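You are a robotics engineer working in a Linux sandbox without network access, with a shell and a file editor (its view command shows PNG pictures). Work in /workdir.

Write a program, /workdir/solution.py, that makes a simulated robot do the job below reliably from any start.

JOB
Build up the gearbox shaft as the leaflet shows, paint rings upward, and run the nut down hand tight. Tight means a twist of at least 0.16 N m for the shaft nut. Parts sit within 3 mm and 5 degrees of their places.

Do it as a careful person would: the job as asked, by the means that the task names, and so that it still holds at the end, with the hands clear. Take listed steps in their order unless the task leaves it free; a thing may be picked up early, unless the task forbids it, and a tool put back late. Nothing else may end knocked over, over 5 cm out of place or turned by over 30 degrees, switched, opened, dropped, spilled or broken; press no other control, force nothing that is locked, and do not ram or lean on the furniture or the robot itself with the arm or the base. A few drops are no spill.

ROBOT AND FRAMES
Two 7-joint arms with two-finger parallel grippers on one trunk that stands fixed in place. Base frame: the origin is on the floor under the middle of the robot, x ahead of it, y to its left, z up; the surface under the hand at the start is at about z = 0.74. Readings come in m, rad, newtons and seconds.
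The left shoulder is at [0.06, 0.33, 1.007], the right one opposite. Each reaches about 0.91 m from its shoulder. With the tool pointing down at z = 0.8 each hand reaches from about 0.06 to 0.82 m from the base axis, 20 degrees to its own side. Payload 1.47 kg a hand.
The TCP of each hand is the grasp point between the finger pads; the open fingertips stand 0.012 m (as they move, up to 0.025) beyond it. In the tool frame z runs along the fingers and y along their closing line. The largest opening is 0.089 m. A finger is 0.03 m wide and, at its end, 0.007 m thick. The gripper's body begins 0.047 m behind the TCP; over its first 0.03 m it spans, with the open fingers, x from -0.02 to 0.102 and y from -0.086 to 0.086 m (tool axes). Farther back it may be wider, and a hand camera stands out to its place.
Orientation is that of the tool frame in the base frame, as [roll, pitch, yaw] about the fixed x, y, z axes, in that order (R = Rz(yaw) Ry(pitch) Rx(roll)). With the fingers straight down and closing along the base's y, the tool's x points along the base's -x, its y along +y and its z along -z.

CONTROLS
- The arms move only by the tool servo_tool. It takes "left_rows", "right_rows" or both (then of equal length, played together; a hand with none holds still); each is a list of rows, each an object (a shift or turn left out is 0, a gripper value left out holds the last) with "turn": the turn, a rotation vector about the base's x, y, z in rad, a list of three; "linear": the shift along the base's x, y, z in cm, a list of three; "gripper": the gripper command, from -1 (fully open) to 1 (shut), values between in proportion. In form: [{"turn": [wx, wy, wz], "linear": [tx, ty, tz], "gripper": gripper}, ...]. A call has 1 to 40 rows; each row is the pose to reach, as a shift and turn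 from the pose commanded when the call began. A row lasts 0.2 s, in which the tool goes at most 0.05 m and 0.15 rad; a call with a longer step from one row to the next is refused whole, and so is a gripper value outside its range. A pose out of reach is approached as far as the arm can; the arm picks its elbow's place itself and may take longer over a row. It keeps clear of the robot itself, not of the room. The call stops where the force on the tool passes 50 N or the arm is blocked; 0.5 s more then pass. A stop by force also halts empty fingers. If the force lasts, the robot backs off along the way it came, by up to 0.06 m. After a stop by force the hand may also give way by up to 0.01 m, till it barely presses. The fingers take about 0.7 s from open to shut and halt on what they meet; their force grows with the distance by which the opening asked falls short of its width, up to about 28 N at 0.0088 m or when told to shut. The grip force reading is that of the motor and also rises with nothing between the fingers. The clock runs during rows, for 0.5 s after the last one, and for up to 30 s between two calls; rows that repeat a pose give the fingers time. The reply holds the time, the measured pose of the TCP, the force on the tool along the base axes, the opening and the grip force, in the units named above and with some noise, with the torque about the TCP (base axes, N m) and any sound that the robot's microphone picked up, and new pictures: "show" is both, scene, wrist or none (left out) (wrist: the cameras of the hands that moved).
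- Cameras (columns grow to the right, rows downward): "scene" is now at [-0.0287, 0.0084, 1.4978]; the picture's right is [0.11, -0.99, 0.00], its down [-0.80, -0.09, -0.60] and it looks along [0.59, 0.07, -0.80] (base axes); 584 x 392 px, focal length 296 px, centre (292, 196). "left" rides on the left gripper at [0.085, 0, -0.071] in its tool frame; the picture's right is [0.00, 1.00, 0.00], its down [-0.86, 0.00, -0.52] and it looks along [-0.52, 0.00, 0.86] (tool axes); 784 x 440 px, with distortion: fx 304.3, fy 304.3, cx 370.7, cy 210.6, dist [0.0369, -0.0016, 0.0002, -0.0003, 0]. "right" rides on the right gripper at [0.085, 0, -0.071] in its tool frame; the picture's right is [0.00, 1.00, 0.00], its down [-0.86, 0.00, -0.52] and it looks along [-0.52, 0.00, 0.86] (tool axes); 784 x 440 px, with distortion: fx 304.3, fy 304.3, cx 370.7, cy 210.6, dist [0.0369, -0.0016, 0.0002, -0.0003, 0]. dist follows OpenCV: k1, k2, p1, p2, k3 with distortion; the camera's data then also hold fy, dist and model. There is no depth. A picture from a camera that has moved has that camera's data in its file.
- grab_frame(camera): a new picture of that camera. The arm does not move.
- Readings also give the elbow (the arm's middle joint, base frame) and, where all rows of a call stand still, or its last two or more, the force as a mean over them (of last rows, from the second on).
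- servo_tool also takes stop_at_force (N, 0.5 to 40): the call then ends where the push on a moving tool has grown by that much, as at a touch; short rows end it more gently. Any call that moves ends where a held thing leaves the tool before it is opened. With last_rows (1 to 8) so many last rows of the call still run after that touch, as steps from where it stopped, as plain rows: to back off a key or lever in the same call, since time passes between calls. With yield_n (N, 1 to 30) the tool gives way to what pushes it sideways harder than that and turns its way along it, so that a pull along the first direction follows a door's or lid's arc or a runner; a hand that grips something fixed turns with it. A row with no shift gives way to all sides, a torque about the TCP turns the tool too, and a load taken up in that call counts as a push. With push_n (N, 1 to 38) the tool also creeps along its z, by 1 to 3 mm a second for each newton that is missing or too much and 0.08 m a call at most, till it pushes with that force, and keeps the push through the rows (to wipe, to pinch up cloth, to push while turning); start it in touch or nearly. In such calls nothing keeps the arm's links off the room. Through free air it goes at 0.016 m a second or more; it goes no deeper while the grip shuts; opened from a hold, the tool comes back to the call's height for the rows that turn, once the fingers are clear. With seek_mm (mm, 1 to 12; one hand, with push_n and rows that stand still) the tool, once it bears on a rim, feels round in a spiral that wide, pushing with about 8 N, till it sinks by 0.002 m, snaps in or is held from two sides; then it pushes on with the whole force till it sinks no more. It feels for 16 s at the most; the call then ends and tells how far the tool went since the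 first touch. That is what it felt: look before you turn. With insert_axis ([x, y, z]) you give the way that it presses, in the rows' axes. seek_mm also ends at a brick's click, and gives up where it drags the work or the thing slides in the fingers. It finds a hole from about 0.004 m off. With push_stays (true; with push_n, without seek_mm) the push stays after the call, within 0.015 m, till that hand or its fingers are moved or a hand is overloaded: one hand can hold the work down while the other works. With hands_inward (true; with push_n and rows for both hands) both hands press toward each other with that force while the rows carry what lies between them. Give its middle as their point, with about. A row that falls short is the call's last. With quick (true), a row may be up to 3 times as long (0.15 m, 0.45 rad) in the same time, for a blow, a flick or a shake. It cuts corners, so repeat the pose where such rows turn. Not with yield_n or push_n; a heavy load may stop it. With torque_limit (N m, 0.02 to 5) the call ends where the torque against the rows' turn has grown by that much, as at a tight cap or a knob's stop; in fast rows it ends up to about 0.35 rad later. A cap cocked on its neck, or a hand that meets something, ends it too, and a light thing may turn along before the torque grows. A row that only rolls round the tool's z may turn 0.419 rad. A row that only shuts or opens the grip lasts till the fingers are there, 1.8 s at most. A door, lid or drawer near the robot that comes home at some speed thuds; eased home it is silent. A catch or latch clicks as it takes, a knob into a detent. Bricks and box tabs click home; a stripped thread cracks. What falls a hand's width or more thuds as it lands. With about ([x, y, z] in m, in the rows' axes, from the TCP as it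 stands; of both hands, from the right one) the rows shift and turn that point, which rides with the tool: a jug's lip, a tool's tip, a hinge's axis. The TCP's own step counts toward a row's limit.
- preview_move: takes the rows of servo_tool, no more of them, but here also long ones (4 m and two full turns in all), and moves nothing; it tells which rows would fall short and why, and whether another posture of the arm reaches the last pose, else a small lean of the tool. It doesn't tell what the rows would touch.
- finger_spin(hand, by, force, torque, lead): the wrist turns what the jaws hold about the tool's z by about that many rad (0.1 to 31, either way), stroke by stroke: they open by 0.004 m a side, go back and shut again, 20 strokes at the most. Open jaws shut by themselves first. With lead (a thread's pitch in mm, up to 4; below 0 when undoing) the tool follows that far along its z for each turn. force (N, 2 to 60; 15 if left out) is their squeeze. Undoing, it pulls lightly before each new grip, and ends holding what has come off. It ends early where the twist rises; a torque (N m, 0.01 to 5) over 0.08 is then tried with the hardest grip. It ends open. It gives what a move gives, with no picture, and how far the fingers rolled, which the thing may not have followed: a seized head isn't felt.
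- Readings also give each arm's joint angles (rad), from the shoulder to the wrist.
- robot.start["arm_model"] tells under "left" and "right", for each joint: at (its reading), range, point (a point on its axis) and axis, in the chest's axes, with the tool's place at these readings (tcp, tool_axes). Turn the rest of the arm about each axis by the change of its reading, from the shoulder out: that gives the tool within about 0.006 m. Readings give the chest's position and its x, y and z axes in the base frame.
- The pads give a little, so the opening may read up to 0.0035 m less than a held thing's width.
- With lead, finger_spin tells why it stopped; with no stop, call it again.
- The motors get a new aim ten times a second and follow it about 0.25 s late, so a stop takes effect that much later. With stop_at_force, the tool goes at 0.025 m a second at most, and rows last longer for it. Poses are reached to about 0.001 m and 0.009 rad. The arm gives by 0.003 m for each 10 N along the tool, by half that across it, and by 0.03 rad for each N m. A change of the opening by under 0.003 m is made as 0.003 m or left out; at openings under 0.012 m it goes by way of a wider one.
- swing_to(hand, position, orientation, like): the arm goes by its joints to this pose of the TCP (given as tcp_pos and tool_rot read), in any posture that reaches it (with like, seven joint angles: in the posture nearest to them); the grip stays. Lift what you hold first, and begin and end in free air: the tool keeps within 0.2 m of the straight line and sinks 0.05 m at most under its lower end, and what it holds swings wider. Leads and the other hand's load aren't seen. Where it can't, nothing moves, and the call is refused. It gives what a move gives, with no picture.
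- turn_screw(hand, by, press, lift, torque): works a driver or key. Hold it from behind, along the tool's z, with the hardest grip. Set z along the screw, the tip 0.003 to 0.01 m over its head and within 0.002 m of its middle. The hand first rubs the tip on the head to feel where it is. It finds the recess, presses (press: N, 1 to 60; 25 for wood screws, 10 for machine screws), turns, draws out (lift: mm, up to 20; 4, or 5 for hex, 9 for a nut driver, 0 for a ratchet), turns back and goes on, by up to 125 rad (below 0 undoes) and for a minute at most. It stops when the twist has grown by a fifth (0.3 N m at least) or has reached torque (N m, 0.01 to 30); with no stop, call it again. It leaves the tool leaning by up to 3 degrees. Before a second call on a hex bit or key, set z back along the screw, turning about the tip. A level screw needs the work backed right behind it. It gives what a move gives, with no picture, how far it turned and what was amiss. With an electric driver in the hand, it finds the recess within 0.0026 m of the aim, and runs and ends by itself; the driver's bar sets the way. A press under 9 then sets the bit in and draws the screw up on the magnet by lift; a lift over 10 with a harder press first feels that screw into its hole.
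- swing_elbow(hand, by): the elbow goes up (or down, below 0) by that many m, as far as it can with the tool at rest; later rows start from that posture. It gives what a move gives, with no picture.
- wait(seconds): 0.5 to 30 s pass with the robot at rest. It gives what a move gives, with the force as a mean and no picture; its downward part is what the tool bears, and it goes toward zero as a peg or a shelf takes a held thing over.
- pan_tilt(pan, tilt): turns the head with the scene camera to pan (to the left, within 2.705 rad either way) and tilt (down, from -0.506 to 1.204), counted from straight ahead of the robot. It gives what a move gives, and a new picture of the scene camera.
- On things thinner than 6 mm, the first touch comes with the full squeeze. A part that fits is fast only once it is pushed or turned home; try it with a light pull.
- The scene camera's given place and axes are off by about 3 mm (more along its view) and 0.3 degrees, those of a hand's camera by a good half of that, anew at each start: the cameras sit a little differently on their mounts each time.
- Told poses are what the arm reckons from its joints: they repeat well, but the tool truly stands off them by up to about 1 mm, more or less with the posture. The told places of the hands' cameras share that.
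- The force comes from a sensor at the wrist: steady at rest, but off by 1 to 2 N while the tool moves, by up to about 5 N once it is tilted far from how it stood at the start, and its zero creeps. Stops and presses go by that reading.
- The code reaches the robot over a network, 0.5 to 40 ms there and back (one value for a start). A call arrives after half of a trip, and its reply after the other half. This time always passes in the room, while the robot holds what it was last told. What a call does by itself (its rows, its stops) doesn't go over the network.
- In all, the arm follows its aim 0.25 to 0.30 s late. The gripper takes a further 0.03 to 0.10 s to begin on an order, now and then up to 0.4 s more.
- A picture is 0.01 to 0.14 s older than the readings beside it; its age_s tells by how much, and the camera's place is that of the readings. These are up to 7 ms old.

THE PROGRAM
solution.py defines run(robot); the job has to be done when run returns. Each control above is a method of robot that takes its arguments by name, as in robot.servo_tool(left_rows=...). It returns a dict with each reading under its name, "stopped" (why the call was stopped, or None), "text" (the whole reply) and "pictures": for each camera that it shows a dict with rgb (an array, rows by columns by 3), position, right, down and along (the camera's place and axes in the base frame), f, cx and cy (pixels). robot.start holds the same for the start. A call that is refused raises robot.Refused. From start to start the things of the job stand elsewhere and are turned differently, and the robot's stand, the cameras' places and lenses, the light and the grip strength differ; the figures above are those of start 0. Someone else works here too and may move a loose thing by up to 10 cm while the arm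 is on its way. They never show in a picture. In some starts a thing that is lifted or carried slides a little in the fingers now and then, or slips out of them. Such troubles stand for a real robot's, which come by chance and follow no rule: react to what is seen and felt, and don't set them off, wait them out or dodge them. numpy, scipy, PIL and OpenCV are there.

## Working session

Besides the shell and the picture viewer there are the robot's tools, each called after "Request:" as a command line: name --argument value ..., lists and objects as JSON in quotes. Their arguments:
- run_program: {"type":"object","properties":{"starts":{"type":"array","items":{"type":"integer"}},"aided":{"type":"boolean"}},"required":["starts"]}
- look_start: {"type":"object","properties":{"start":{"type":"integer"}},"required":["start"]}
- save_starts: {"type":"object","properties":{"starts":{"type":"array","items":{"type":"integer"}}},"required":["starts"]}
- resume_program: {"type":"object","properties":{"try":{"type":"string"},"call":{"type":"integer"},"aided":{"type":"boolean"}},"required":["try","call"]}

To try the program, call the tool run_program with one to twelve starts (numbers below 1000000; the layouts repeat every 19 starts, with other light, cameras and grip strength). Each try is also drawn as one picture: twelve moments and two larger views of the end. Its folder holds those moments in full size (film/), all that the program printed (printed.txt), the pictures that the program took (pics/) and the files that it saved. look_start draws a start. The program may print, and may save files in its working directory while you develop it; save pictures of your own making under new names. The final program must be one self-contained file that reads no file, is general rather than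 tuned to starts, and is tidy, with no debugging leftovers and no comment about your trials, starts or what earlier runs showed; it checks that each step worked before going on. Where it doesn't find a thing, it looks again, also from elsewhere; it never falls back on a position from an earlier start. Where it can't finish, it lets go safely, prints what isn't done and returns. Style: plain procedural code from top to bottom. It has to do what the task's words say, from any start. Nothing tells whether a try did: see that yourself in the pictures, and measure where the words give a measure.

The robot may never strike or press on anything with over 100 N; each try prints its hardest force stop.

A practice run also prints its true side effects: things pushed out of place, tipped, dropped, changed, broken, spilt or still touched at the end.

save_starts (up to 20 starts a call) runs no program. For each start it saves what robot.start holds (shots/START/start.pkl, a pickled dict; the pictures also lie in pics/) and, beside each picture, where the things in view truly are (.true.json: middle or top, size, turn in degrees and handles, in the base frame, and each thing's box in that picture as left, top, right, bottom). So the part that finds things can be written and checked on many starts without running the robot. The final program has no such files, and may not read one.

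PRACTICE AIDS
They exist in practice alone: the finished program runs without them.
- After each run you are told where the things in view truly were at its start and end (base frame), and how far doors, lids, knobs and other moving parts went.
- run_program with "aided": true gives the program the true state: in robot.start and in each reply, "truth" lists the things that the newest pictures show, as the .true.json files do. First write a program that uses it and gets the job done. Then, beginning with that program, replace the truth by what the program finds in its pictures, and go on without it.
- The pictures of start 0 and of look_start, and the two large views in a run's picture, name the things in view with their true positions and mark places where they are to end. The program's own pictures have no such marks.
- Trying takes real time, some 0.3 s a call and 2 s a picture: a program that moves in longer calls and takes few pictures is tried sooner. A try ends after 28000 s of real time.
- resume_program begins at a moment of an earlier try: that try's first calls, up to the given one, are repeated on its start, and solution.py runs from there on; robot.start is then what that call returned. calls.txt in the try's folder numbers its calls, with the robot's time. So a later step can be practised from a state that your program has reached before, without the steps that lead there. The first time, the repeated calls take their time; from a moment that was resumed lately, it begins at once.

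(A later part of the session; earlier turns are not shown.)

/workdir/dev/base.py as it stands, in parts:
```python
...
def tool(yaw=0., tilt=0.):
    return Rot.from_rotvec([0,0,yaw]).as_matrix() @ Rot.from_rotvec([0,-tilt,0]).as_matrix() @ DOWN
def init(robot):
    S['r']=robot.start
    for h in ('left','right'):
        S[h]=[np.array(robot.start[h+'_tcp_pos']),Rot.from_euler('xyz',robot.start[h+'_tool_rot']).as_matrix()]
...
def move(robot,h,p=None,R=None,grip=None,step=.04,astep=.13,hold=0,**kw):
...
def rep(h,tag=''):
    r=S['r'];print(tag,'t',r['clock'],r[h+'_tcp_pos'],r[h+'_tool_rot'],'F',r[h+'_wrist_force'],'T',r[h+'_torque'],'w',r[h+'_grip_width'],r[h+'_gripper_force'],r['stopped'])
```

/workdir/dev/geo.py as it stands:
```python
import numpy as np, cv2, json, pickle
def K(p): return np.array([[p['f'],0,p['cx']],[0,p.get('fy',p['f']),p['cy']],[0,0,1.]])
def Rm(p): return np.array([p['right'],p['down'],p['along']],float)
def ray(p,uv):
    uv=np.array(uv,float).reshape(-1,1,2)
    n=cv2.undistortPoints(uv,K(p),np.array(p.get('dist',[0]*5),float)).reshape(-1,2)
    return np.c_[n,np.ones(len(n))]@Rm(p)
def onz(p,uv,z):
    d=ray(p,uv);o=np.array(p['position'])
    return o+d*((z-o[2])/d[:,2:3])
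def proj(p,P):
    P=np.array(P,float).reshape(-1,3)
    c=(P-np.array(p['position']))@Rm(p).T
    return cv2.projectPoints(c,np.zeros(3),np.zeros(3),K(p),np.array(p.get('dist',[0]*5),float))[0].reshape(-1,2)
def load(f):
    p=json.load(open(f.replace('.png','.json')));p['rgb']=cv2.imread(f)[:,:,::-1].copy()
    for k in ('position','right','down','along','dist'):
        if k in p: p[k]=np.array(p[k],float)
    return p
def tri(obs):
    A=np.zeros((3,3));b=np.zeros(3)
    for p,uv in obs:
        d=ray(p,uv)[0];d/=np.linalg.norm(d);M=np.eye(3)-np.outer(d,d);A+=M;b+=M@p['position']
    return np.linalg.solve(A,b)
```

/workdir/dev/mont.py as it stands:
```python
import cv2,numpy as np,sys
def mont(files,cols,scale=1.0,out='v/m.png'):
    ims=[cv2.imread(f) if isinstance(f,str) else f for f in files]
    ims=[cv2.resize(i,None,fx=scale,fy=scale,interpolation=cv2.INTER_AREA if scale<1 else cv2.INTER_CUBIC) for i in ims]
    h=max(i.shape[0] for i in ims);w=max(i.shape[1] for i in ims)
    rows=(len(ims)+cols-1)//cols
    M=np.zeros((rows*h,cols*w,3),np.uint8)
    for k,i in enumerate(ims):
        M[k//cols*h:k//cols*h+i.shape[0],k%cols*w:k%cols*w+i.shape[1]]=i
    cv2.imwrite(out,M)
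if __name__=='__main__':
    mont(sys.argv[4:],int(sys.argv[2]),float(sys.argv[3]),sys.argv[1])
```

View /workdir/v/a.png

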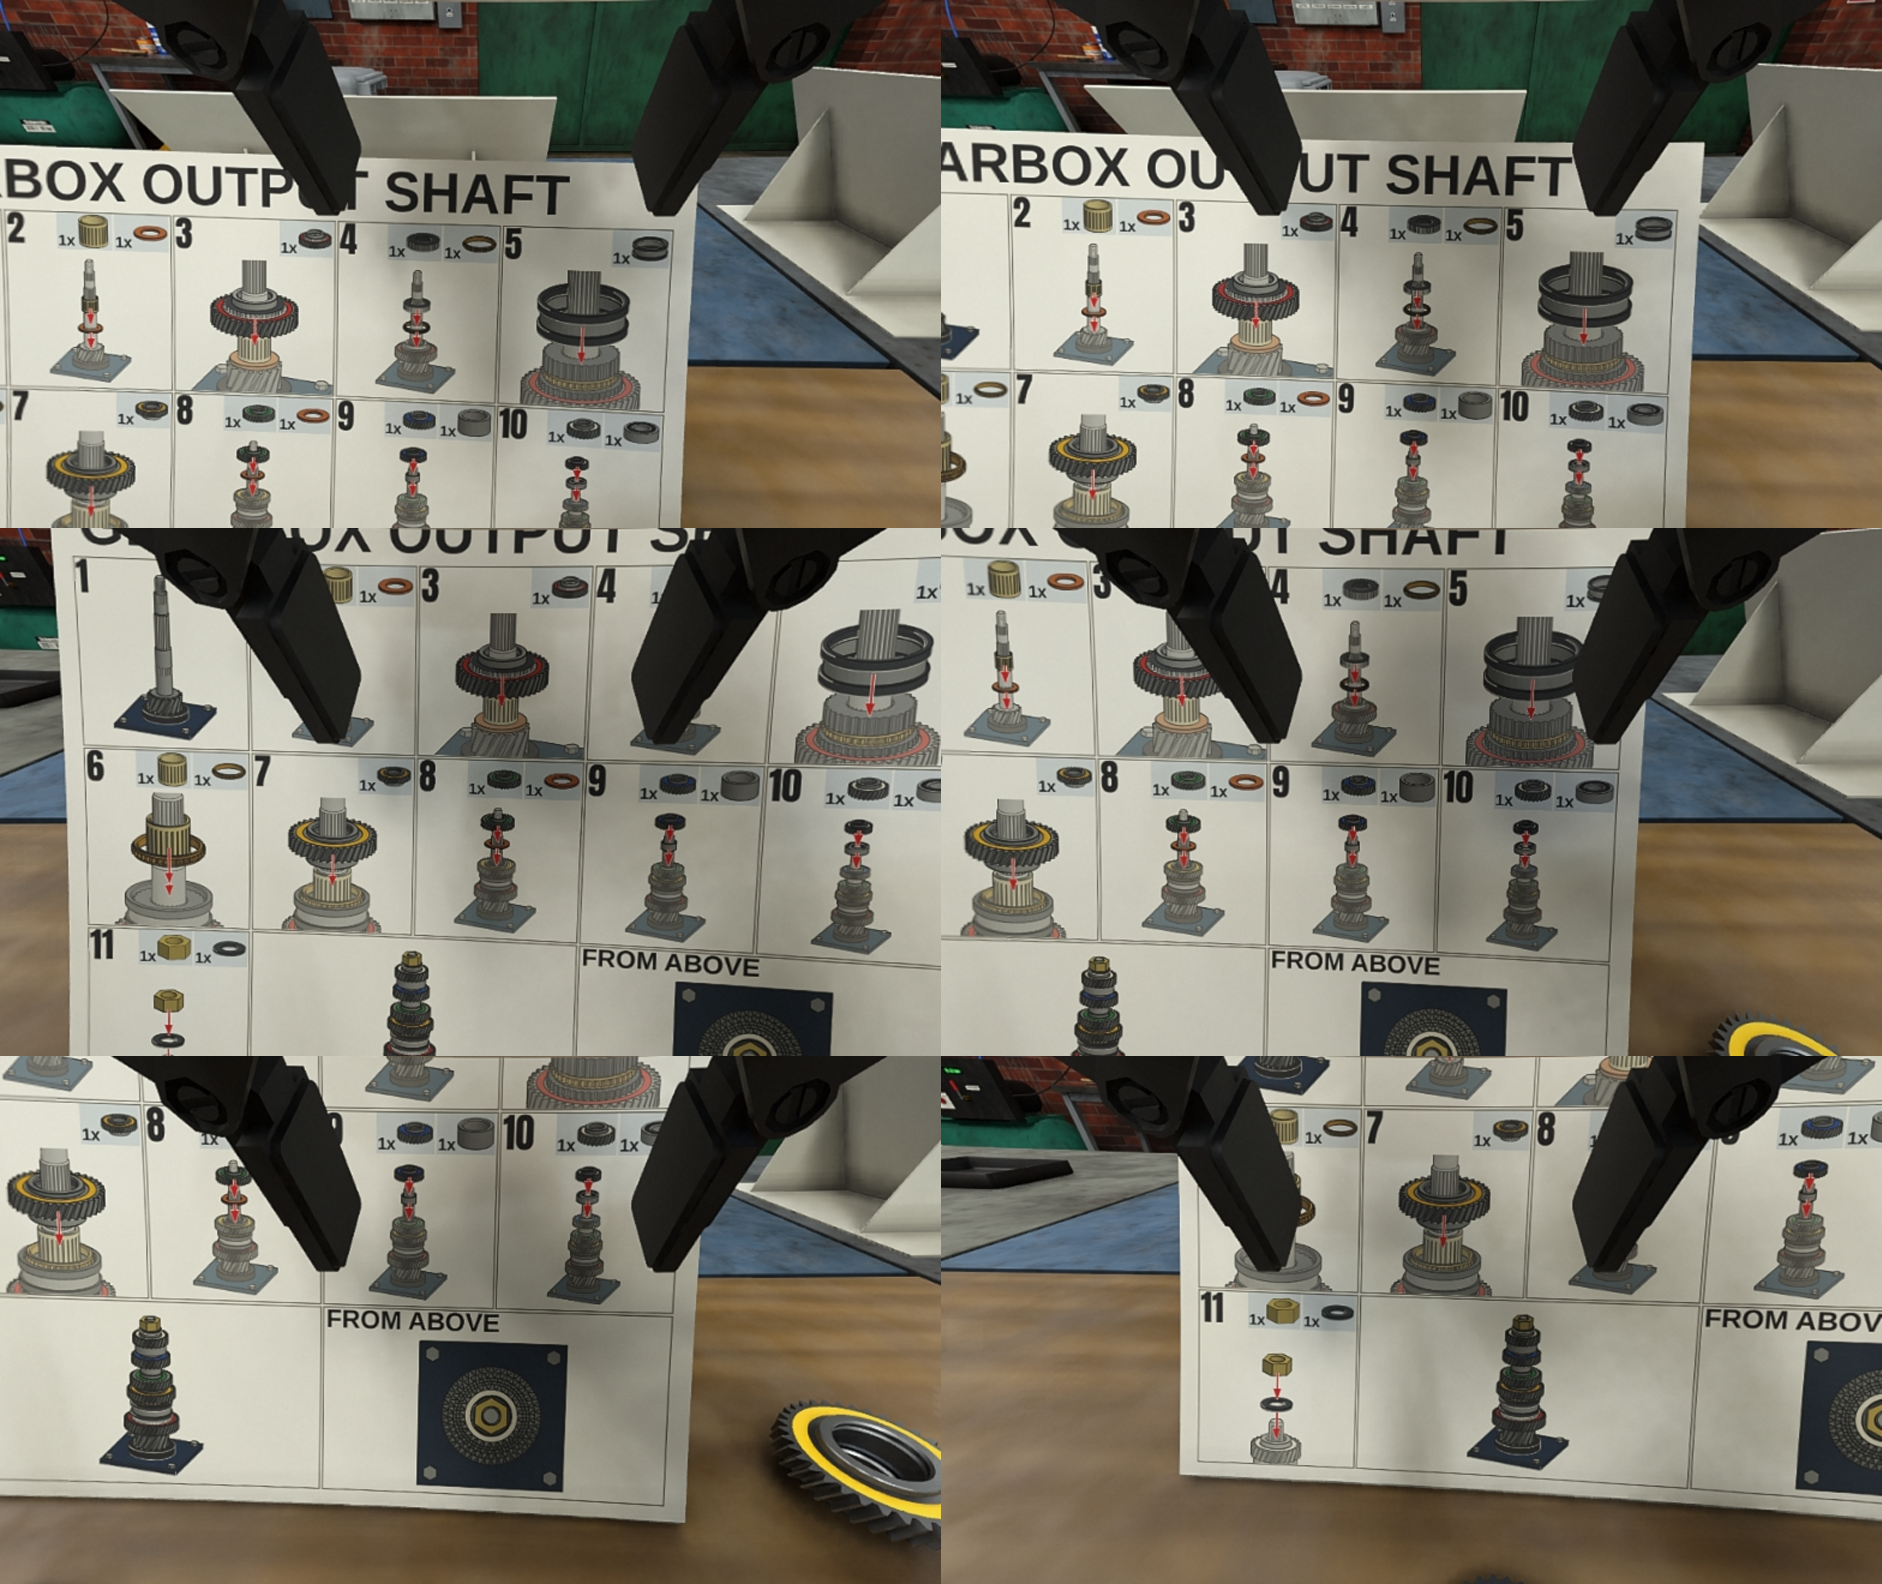

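View /workdir/runs/003_start0/film.png

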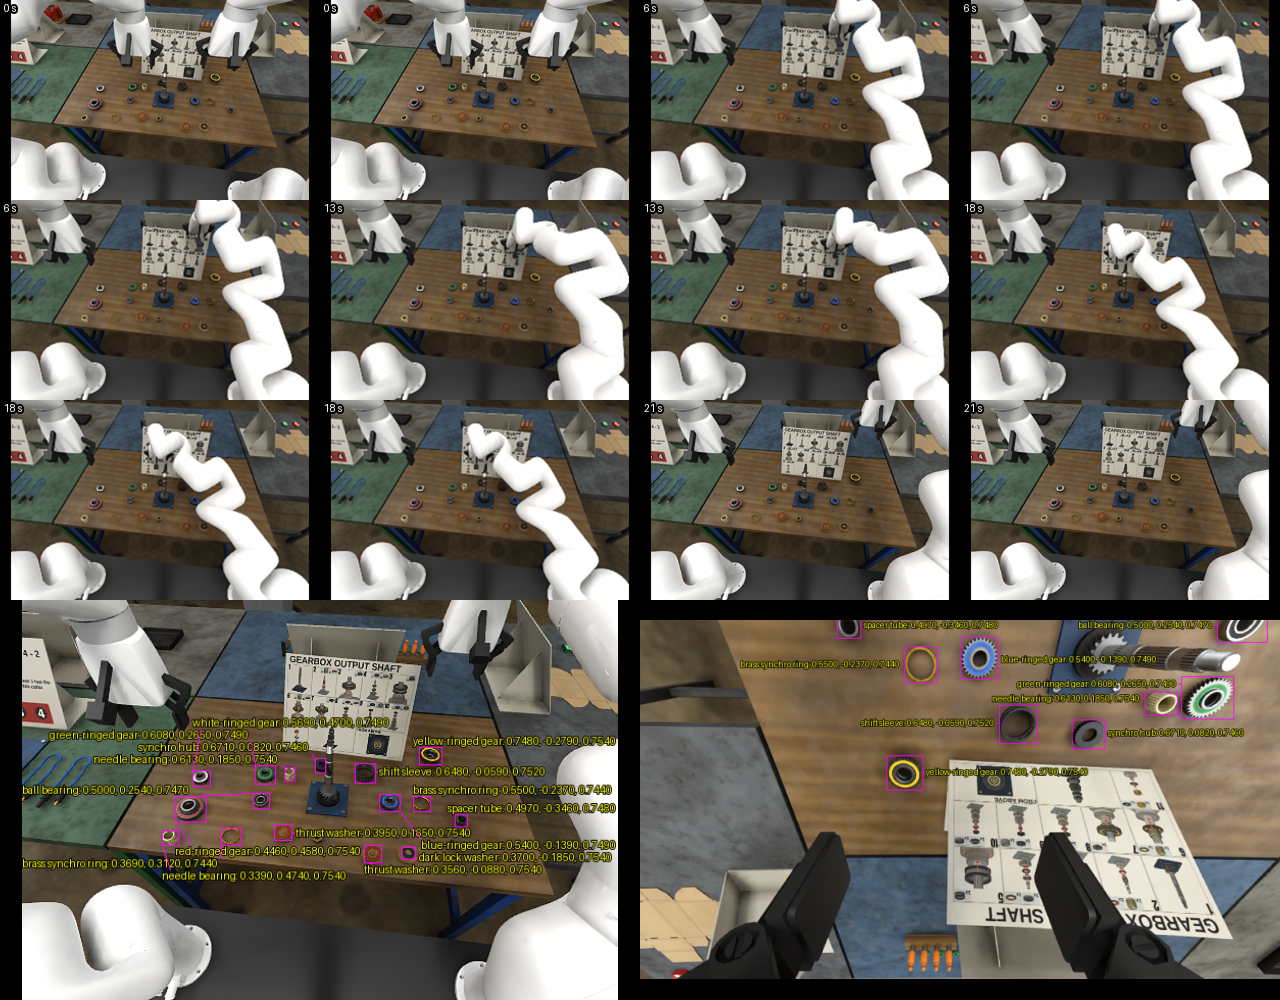

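```bash
cd /workdir/dev; cat base.py > ../solution.py; cat >> ../solution.py <<'E'
def run(robot):
    init(robot)
    T=robot.start['truth']
    print(type(T), T if not isinstance(T,list) else T[0])
    move(robot,'right',[.35,-.13,1.03])
    move(robot,'left',[.35,.03,1.10],tool(-np.pi/2,1.03),hold=1)
    for g in (-1,0,0.4,1):
        move(robot,'right',grip=g,hold=4);rep('right',g)
        robot.grab_frame(camera='left')
        robot.grab_frame(camera='right')
    move(robot,'right',[.35,-.13,1.03],tool(np.pi/2,0))
    for g in (1,0.4,0,-.5,-1):
        move(robot,'right',grip=g,hold=4);rep('right',g)
        robot.grab_frame(camera='left')
    move(robot,'right',[.35,-.3,1.1],tool(0,0))
    move(robot,'left',[.45,.2,1.1],tool(-np.pi/2,1.03))
    for z in (1.0,.93,.86):
        move(robot,'left',[.529,.11,z],tool(-np.pi/2,.9),hold=1,show='wrist');rep('left',z)
    move(robot,'left',[.45,.2,1.1],tool(0,0))
E
```

```text
(no output)
```

Request:
run_program --starts '[0]' --aided true

```text
start 0: the program ran to its end; ended at 35 s after 31 calls; force stops 0; side effects: none; picture: runs/004_start0/film.png
truly, at the start (base frame, m): thrust washer middle [0.395, 0.165, 0.754], turned -109.0 degrees; needle bearing middle [0.613, 0.185, 0.754], turned 88.0 degrees; red-ringed gear middle [0.446, 0.458, 0.754], turned -111.0 degrees; brass synchro ring middle [0.55, -0.237, 0.744], turned -159.0 degrees; synchro hub middle [0.671, 0.082, 0.746], turned -112.0 degrees; shift sleeve middle [0.648, -0.059, 0.752], turned 21.0 degrees; brass synchro ring middle [0.369, 0.312, 0.744], turned -5.0 degrees; needle bearing middle [0.339, 0.474, 0.754], turned 13.0 degrees; yellow-ringed gear middle [0.748, -0.279, 0.754], turned -67.0 degrees; thrust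 washer middle [0.356, -0.088, 0.754], turned -84.0 degrees; green-ringed gear middle [0.608, 0.265, 0.749], turned -108.0 degrees; spacer tube middle [0.497, -0.346, 0.748], turned -123.0 degrees; blue-ringed gear middle [0.54, -0.139, 0.749], turned -92.0 degrees; ball bearing middle [0.5, 0.254, 0.747], turned -162.0 degrees; white-ringed gear middle [0.569, 0.47, 0.749], turned 53.0 degrees; dark lock washer middle [0.37, -0.185, 0.754], turned -95.0 degrees
truly, at the end (base frame, m): thrust washer middle [0.395, 0.165, 0.754], turned -109.0 degrees; needle bearing middle [0.613, 0.185, 0.754], turned 88.0 degrees; red-ringed gear middle [0.446, 0.458, 0.754], turned -111.0 degrees; brass synchro ring middle [0.55, -0.237, 0.744], turned -159.0 degrees; synchro hub middle [0.671, 0.082, 0.746], turned -112.0 degrees; shift sleeve middle [0.648, -0.059, 0.752], turned 21.0 degrees; brass synchro ring middle [0.369, 0.312, 0.744], turned -5.0 degrees; needle bearing middle [0.339, 0.474, 0.754], turned 13.0 degrees; yellow-ringed gear middle [0.748, -0.279, 0.754], turned -67.0 degrees; thrust washer middle [0.356, -0.088, 0.754], turned -84.0 degrees; green-ringed gear middle [0.608, 0.265, 0.749], turned -108.0 degrees; spacer tube middle [0.497, -0.346, 0.748], turned -123.0 degrees; blue-ringed gear middle [0.54, -0.139, 0.749], turned -92.0 degrees; ball bearing middle [0.5, 0.254, 0.747], turned -162.0 degrees; white-ringed gear middle [0.569, 0.47, 0.749], turned 53.0 degrees; dark lock washer middle [0.37, -0.185, 0.754], turned -95.0 degrees
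<class 'list'> {'name': 'thrust washer', 'centre': [0.395, 0.165, 0.754], 'size': [0.048, 0.048, 0.004], 'yaw': -109.0, 'tilt': 0, 'foot_top_z': [0.752, 0.756]}
-1 t 6.5 [0.3501, -0.1301, 1.0303] [3.142, -0.002, 3.141] F [-0.3, -0.3, 0.0] T [0.03, -0.05, -0.01] w 0.0887 0.0 None
0 t 8.6 [0.3501, -0.1301, 1.0303] [3.142, -0.002, 3.141] F [-0.3, -0.4, 0.0] T [0.04, -0.04, -0.01] w 0.0447 0.0 None
0.4 t 10.4 [0.3501, -0.1301, 1.0303] [3.142, -0.002, 3.141] F [-0.2, -0.3, -0.1] T [0.02, -0.03, 0.0] w 0.0267 0.0 None
1 t 12.5 [0.3501, -0.1301, 1.0303] [3.142, -0.002, 3.141] F [-0.3, -0.3, -0.1] T [0.03, -0.04, 0.0] w 0.0 22.2 None
1 t 17.4 [0.35, -0.1298, 1.0298] [3.14, -0.002, -1.569] F [0.0, 0.1, -0.2] T [-0.02, -0.01, -0.01] w 0.0 22.9 None
0.4 t 19.4 [0.35, -0.1298, 1.0298] [3.14, -0.002, -1.569] F [0.1, 0.0, -0.1] T [-0.01, 0.0, -0.01] w 0.0267 0.0 None
0 t 21.2 [0.35, -0.1298, 1.0298] [3.14, -0.002, -1.569] F [0.1, 0.0, -0.1] T [-0.01, 0.0, 0.0] w 0.0447 0.0 None
-0.5 t 23.0 [0.35, -0.1298, 1.0298] [3.14, -0.002, -1.569] F [0.1, 0.0, 0.0] T [-0.01, 0.0, 0.0] w 0.0668 0.1 None
-1 t 25.1 [0.35, -0.1298, 1.0298] [3.14, -0.002, -1.569] F [0.1, 0.0, 0.0] T [-0.01, 0.0, 0.0] w 0.0887 0.1 None
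1.0 t 29.9 [0.353, 0.0357, 1.102] [-3.091, 0.998, 1.67] F [-1.2, -0.1, 0.6] T [0.08, -0.11, 0.14] w 0.0887 0.1 None
0.93 t 30.6 [0.3539, 0.0356, 1.101] [-3.091, 0.99, 1.679] F [-1.3, -0.2, 0.5] T [0.08, -0.12, 0.14] w 0.0887 0.0 None
0.86 t 31.4 [0.3552, 0.0359, 1.0986] [-3.091, 0.99, 1.679] F [-1.4, -0.1, 0.4] T [0.05, -0.12, 0.16] w 0.0887 0.1 None
```

```bash
cd /workdir; ls runs/004_start0/pics/*.png | xargs -n1 basename | tr '\n' ' '; python3 - <<'E'
import cv2,glob,sys
sys.path.insert(0,'dev')
from mont import mont
f=sorted(glob.glob('runs/004_start0/pics/*left.png'))
g=sorted(glob.glob('runs/004_start0/pics/*right.png'))
im=[cv2.imread(x)[::-1,::-1] for x in f]
mont([im[i] for i in (1,2,5,7)]+[g[2],g[3]],2,1.1,'v/a.png')
E
```

```text
000_left.png 000_right.png 000_scene.png 005_left.png 006_right.png 008_left.png 009_right.png 011_left.png 012_right.png 015_left.png 016_right.png 019_left.png 022_left.png 024_left.png 026_left.png 029_left.png 032_left.png 033_left.png 035_left.png 
```

View /workdir/v/a.png

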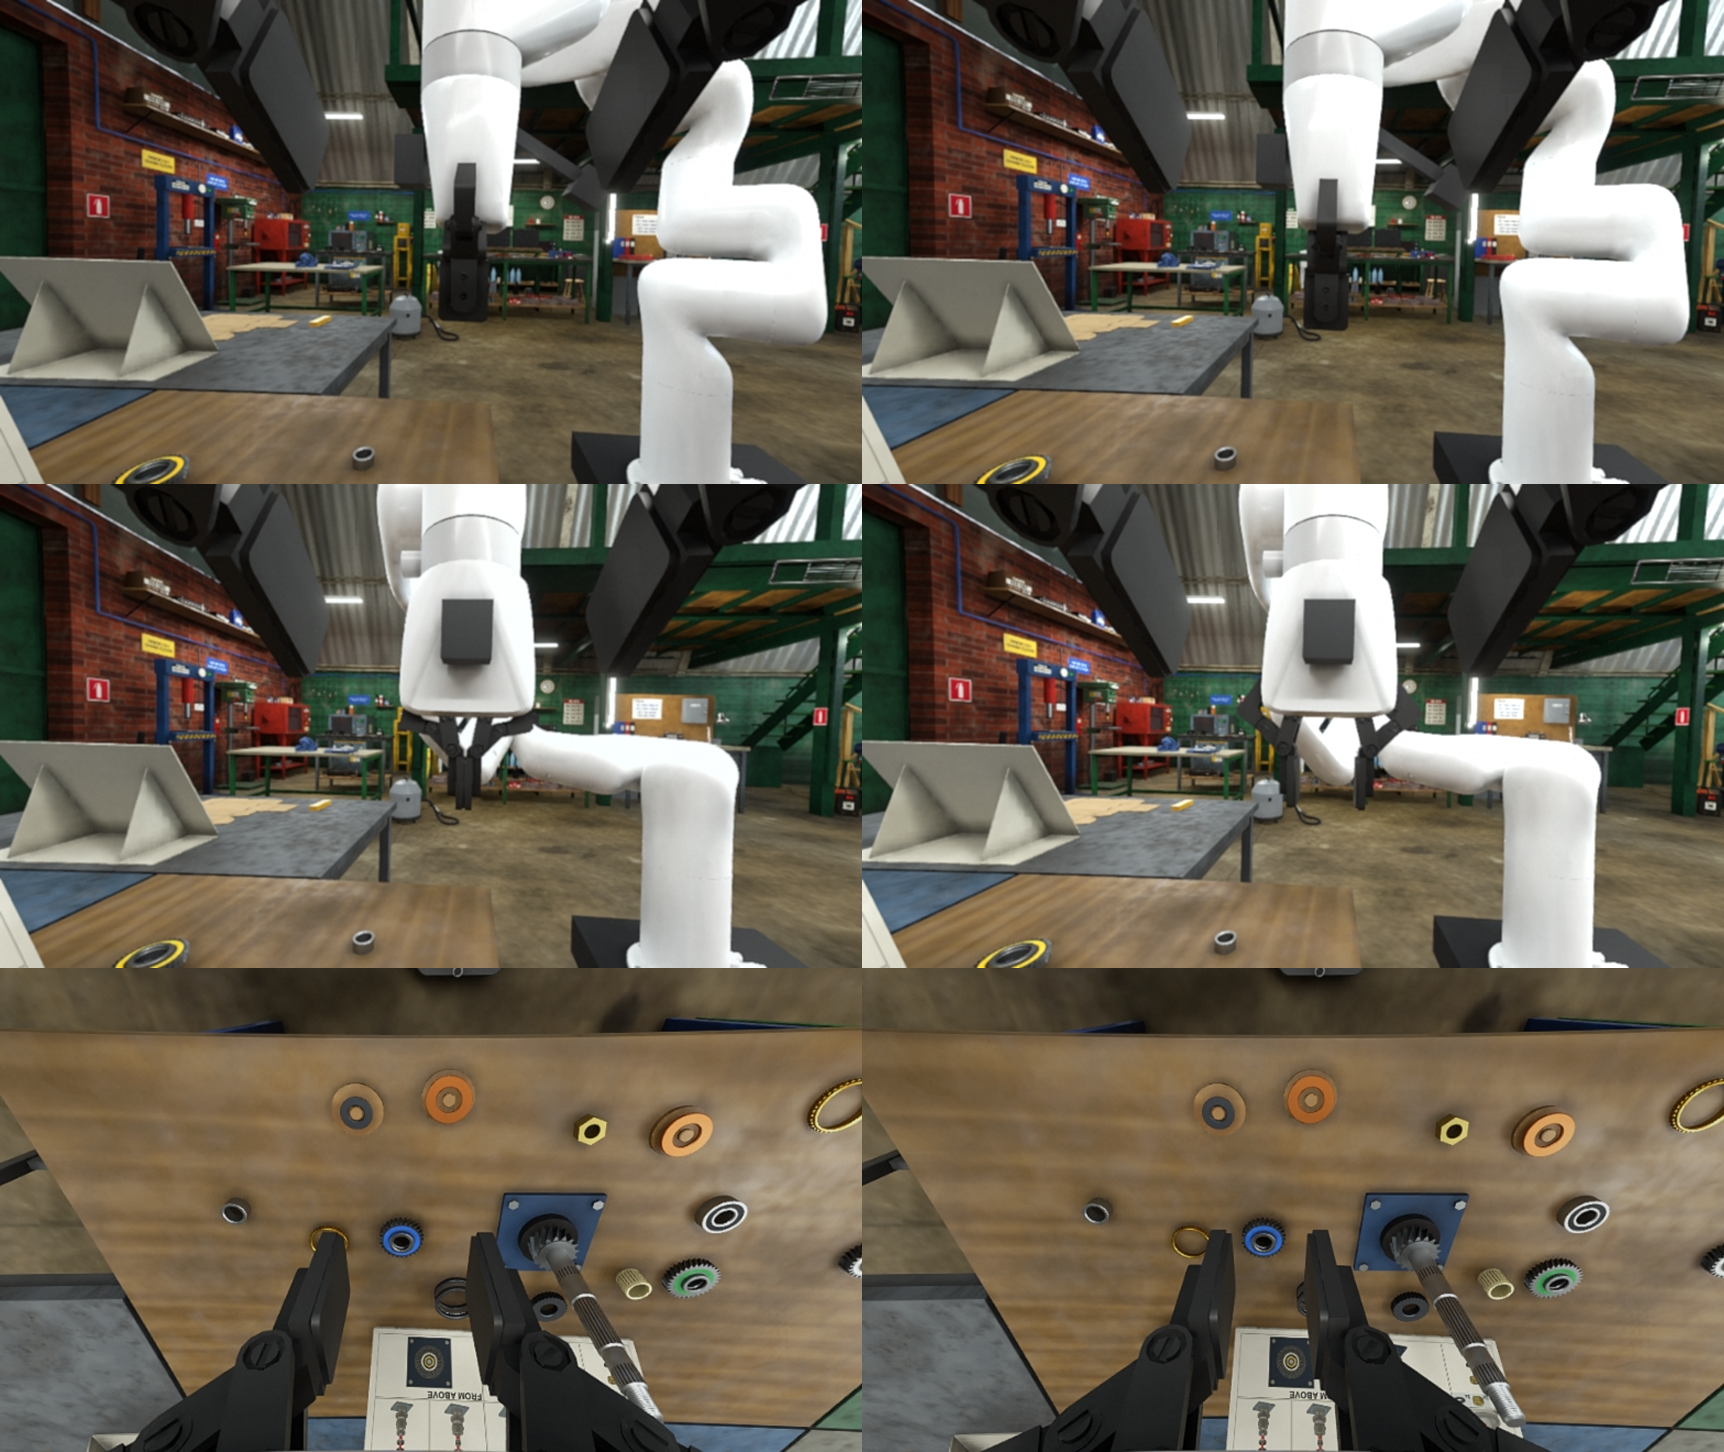

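```bash
cd /workdir/dev; cat >> geo.py <<'E'
def rect(p,o,ex,ey,xr,yr,res,grid=0.01,gamma=1.):
    xs=np.arange(xr[0],xr[1],res);ys=np.arange(yr[0],yr[1],res)
    X,Y=np.meshgrid(xs,ys)
    P=np.array(o)+X[...,None]*np.array(ex)+Y[...,None]*np.array(ey)
    uv=proj(p,P.reshape(-1,3)).reshape(X.shape+(2,)).astype(np.float32)
    im=cv2.remap(p['rgb'][:,:,::-1].copy(),uv[...,0],uv[...,1],cv2.INTER_CUBIC)
    im=(255*(im/255.)**gamma).astype(np.uint8)
    if grid:
        ov=im.copy()
        for k in range(int(np.ceil(xr[0]/grid)),int(xr[1]/grid)+1):
            c=int(round((k*grid-xr[0])/res));cv2.line(ov,(c,0),(c,len(ys)),(0,255,255),1);cv2.putText(im,str(int(round(k*grid*1000))),(c,12),0,.35,(0,0,255))
        for k in range(int(np.ceil(yr[0]/grid)),int(yr[1]/grid)+1):
            c=int(round((k*grid-yr[0])/res));cv2.line(ov,(0,c),(len(xs),c),(0,255,255),1);cv2.putText(im,str(int(round(k*grid*1000))),(0,c),0,.35,(0,0,255))
        im=cv2.addWeighted(im,.8,ov,.2,0)
    return im
E
python3 - <<'E'
from geo import *
from mont import mont
o=[.3501,-.1301,1.0303]
a=rect(load('../runs/004_start0/pics/015_left.png'),o,[-1,0,0],[0,0,-1],(-.07,.12),(-.18,.04),.00025,gamma=.6)
b=rect(load('../runs/004_start0/pics/024_left.png'),o,[-1,0,0],[0,0,-1],(-.09,.09),(-.18,.04),.00025,gamma=.6)
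mont([a,b],2,1,'../v/a.png')
E
```

```text
(no output)
```

View /workdir/v/a.png

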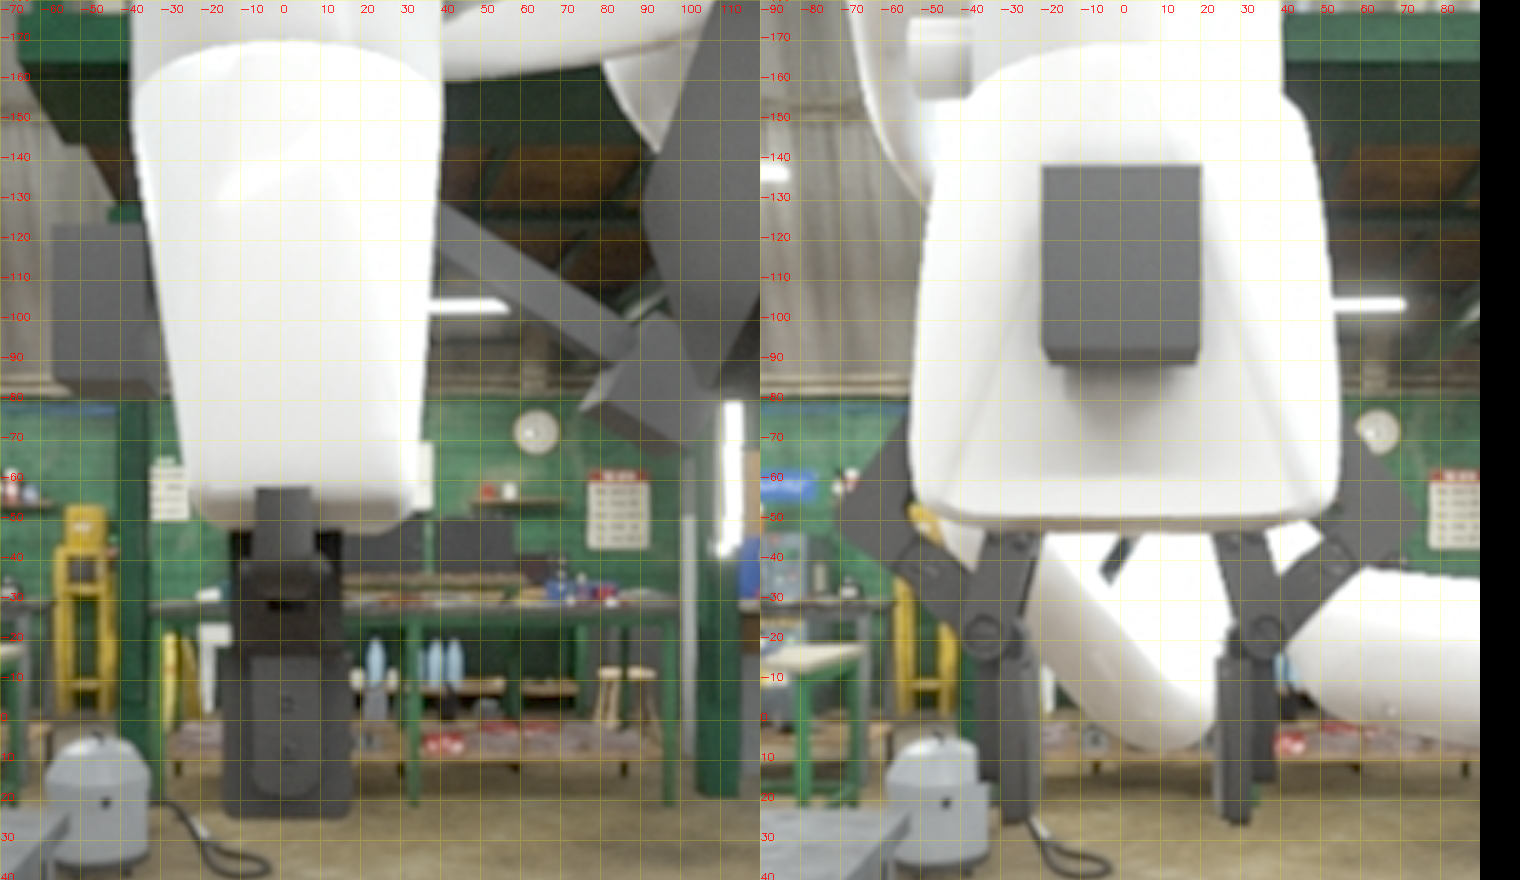

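```bash
cd /workdir/dev; cat >> base.py <<'E'
def notes(r):
    keys=('clock','left_','right_','chest','head pan','left joints allow','right joints allow','pictures')
    return [l for l in r['text'].split('\n') if not l.startswith(keys)]
E
cat base.py > ../solution.py; cat >> ../solution.py <<'E'
def run(robot):
    init(robot)
    T=list(robot.start['truth'])+[dict(name='nut',centre=[.385,.07,.746])]
    move(robot,'right',[.35,-.3,1.1],tool(0,0))
    y=-.6;f=np.array([np.cos(y),np.sin(y),0])
    for z in (1.05,.99,.94,.89,.84,.81):
        r=move(robot,'left',np.array([.529,.049,z])-.02*f,tool(y,.75),hold=1,show='wrist');print(notes(r))
    move(robot,'left',np.array([.529,.049,1.05])-.02*f)
    out=[]
    for h in ('left','right'):
        s=1 if h=='left' else -1
        move(robot,h,[.4,s*.25,1.05],tool(0,0))
        for t in T:
            c=np.array(t['centre'])
            if (c[1]>0.05)!=(h=='left'): continue
            y=0 if t['name']!='synchro hub' else -1.2
            R=tool(y,0);f=np.array([np.cos(y),np.sin(y),0])
            p=c+.05*f;p[2]=.80
            if t['name'] in('shift sleeve',): p=c+.02*f;p[2]=.82
            up=np.array([min(p[0],.62),p[1],1.02])
            move(robot,h,up,R)
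            r=move(robot,h,p,R,hold=1,show='wrist')
            if notes(r):print(t['name'],notes(r))
            out.append((t,r['pictures'][h]))
            move(robot,h,up,R)
        move(robot,h,[.35,s*.35,1.05],tool(0,0))
    pickle.dump(out,open('close.pkl','wb'))
E
```

```text
(no output)
```

Request:
run_program --starts '[0]' --aided true

```text
start 0: the program ran to its end; ended at 133 s after 63 calls; force stops 0; side effects: none; picture: runs/005_start0/film.png
truly, at the start (base frame, m): thrust washer middle [0.395, 0.165, 0.754], turned -109.0 degrees; needle bearing middle [0.613, 0.185, 0.754], turned 88.0 degrees; red-ringed gear middle [0.446, 0.458, 0.754], turned -111.0 degrees; brass synchro ring middle [0.55, -0.237, 0.744], turned -159.0 degrees; synchro hub middle [0.671, 0.082, 0.746], turned -112.0 degrees; shift sleeve middle [0.648, -0.059, 0.752], turned 21.0 degrees; brass synchro ring middle [0.369, 0.312, 0.744], turned -5.0 degrees; needle bearing middle [0.339, 0.474, 0.754], turned 13.0 degrees; yellow-ringed gear middle [0.748, -0.279, 0.754], turned -67.0 degrees; thrust washer middle [0.356, -0.088, 0.754], turned -84.0 degrees; green-ringed gear middle [0.608, 0.265, 0.749], turned -108.0 degrees; spacer tube middle [0.497, -0.346, 0.748], turned -123.0 degrees; blue-ringed gear middle [0.54, -0.139, 0.749], turned -92.0 degrees; ball bearing middle [0.5, 0.254, 0.747], turned -162.0 degrees; white-ringed gear middle [0.569, 0.47, 0.749], turned 53.0 degrees; dark lock washer middle [0.37, -0.185, 0.754], turned -95.0 degrees
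truly, at the end (base frame, m): thrust washer middle [0.395, 0.165, 0.754], turned -109.0 degrees; needle bearing middle [0.613, 0.185, 0.754], turned 88.0 degrees; red-ringed gear middle [0.446, 0.458, 0.754], turned -111.0 degrees; brass synchro ring middle [0.55, -0.237, 0.744], turned -159.0 degrees; synchro hub middle [0.671, 0.082, 0.746], turned -112.0 degrees; shift sleeve middle [0.648, -0.059, 0.752], turned 21.0 degrees; brass synchro ring middle [0.369, 0.312, 0.744], turned -5.0 degrees; needle bearing middle [0.339, 0.474, 0.754], turned 13.0 degrees; yellow-ringed gear middle [0.748, -0.279, 0.754], turned -67.0 degrees; thrust washer middle [0.356, -0.088, 0.754], turned -84.0 degrees; green-ringed gear middle [0.608, 0.265, 0.749], turned -108.0 degrees; spacer tube middle [0.497, -0.346, 0.748], turned -123.0 degrees; blue-ringed gear middle [0.54, -0.139, 0.749], turned -92.0 degrees; ball bearing middle [0.5, 0.254, 0.747], turned -162.0 degrees; white-ringed gear middle [0.569, 0.47, 0.749], turned 53.0 degrees; dark lock washer middle [0.37, -0.185, 0.754], turned -95.0 degrees
[]
[]
[]
[]
[]
[]
synchro hub ['left hand out of reach, approached as far as the arm can: row 1 (row 1: joint 7 at its end (1 is at the shoulder); short by 0.033 m and 0.035 rad)']
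yellow-ringed gear ['right hand out of reach, approached as far as the arm can: row 8 (row 8: joint 7 at its end (1 is at the shoulder); short by 0.024 m and 0.0 rad)']
```

```bash
cd /workdir; ls runs/005_start0 runs/005_start0/pics | grep -v json | tr '\n' ' '
```

```text
runs/005_start0: calls.txt close.pkl film film.png pics printed.txt solution.py  runs/005_start0/pics: 000_left.png 000_right.png 000_scene.png 002_left.png 003_left.png 005_left.png 006_left.png 007_left.png 008_left.png 014_left.png 018_left.png 022_left.png 026_left.png 029_left.png 033_left.png 037_left.png 041_left.png 045_left.png 049_left.png 056_right.png 060_right.png 064_right.png 068_right.png 072_right.png 076_right.png 080_right.png 
```

```bash
cd /workdir/dev; python3 - <<'E'
from geo import *
from mont import mont
mont([cv2.imread(f'../runs/005_start0/pics/00{i}_left.png')[::-1,::-1] for i in (2,3,5,6,7,8)],2,1.1,'../v/a.png')
out=pickle.load(open('../runs/005_start0/close.pkl','rb'))
ims=[]
for t,p in out:
    z=t.get('foot_top_z',[0,.753])[1]
    ims.append(rect(p,[*t['centre'][:2],z],[0,1,0],[1,0,0],(-.045,.045),(-.045,.045),.00025,gamma=.7))
mont(ims,5,1,'../v/b.png')
E
```

```text
(no output)
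```

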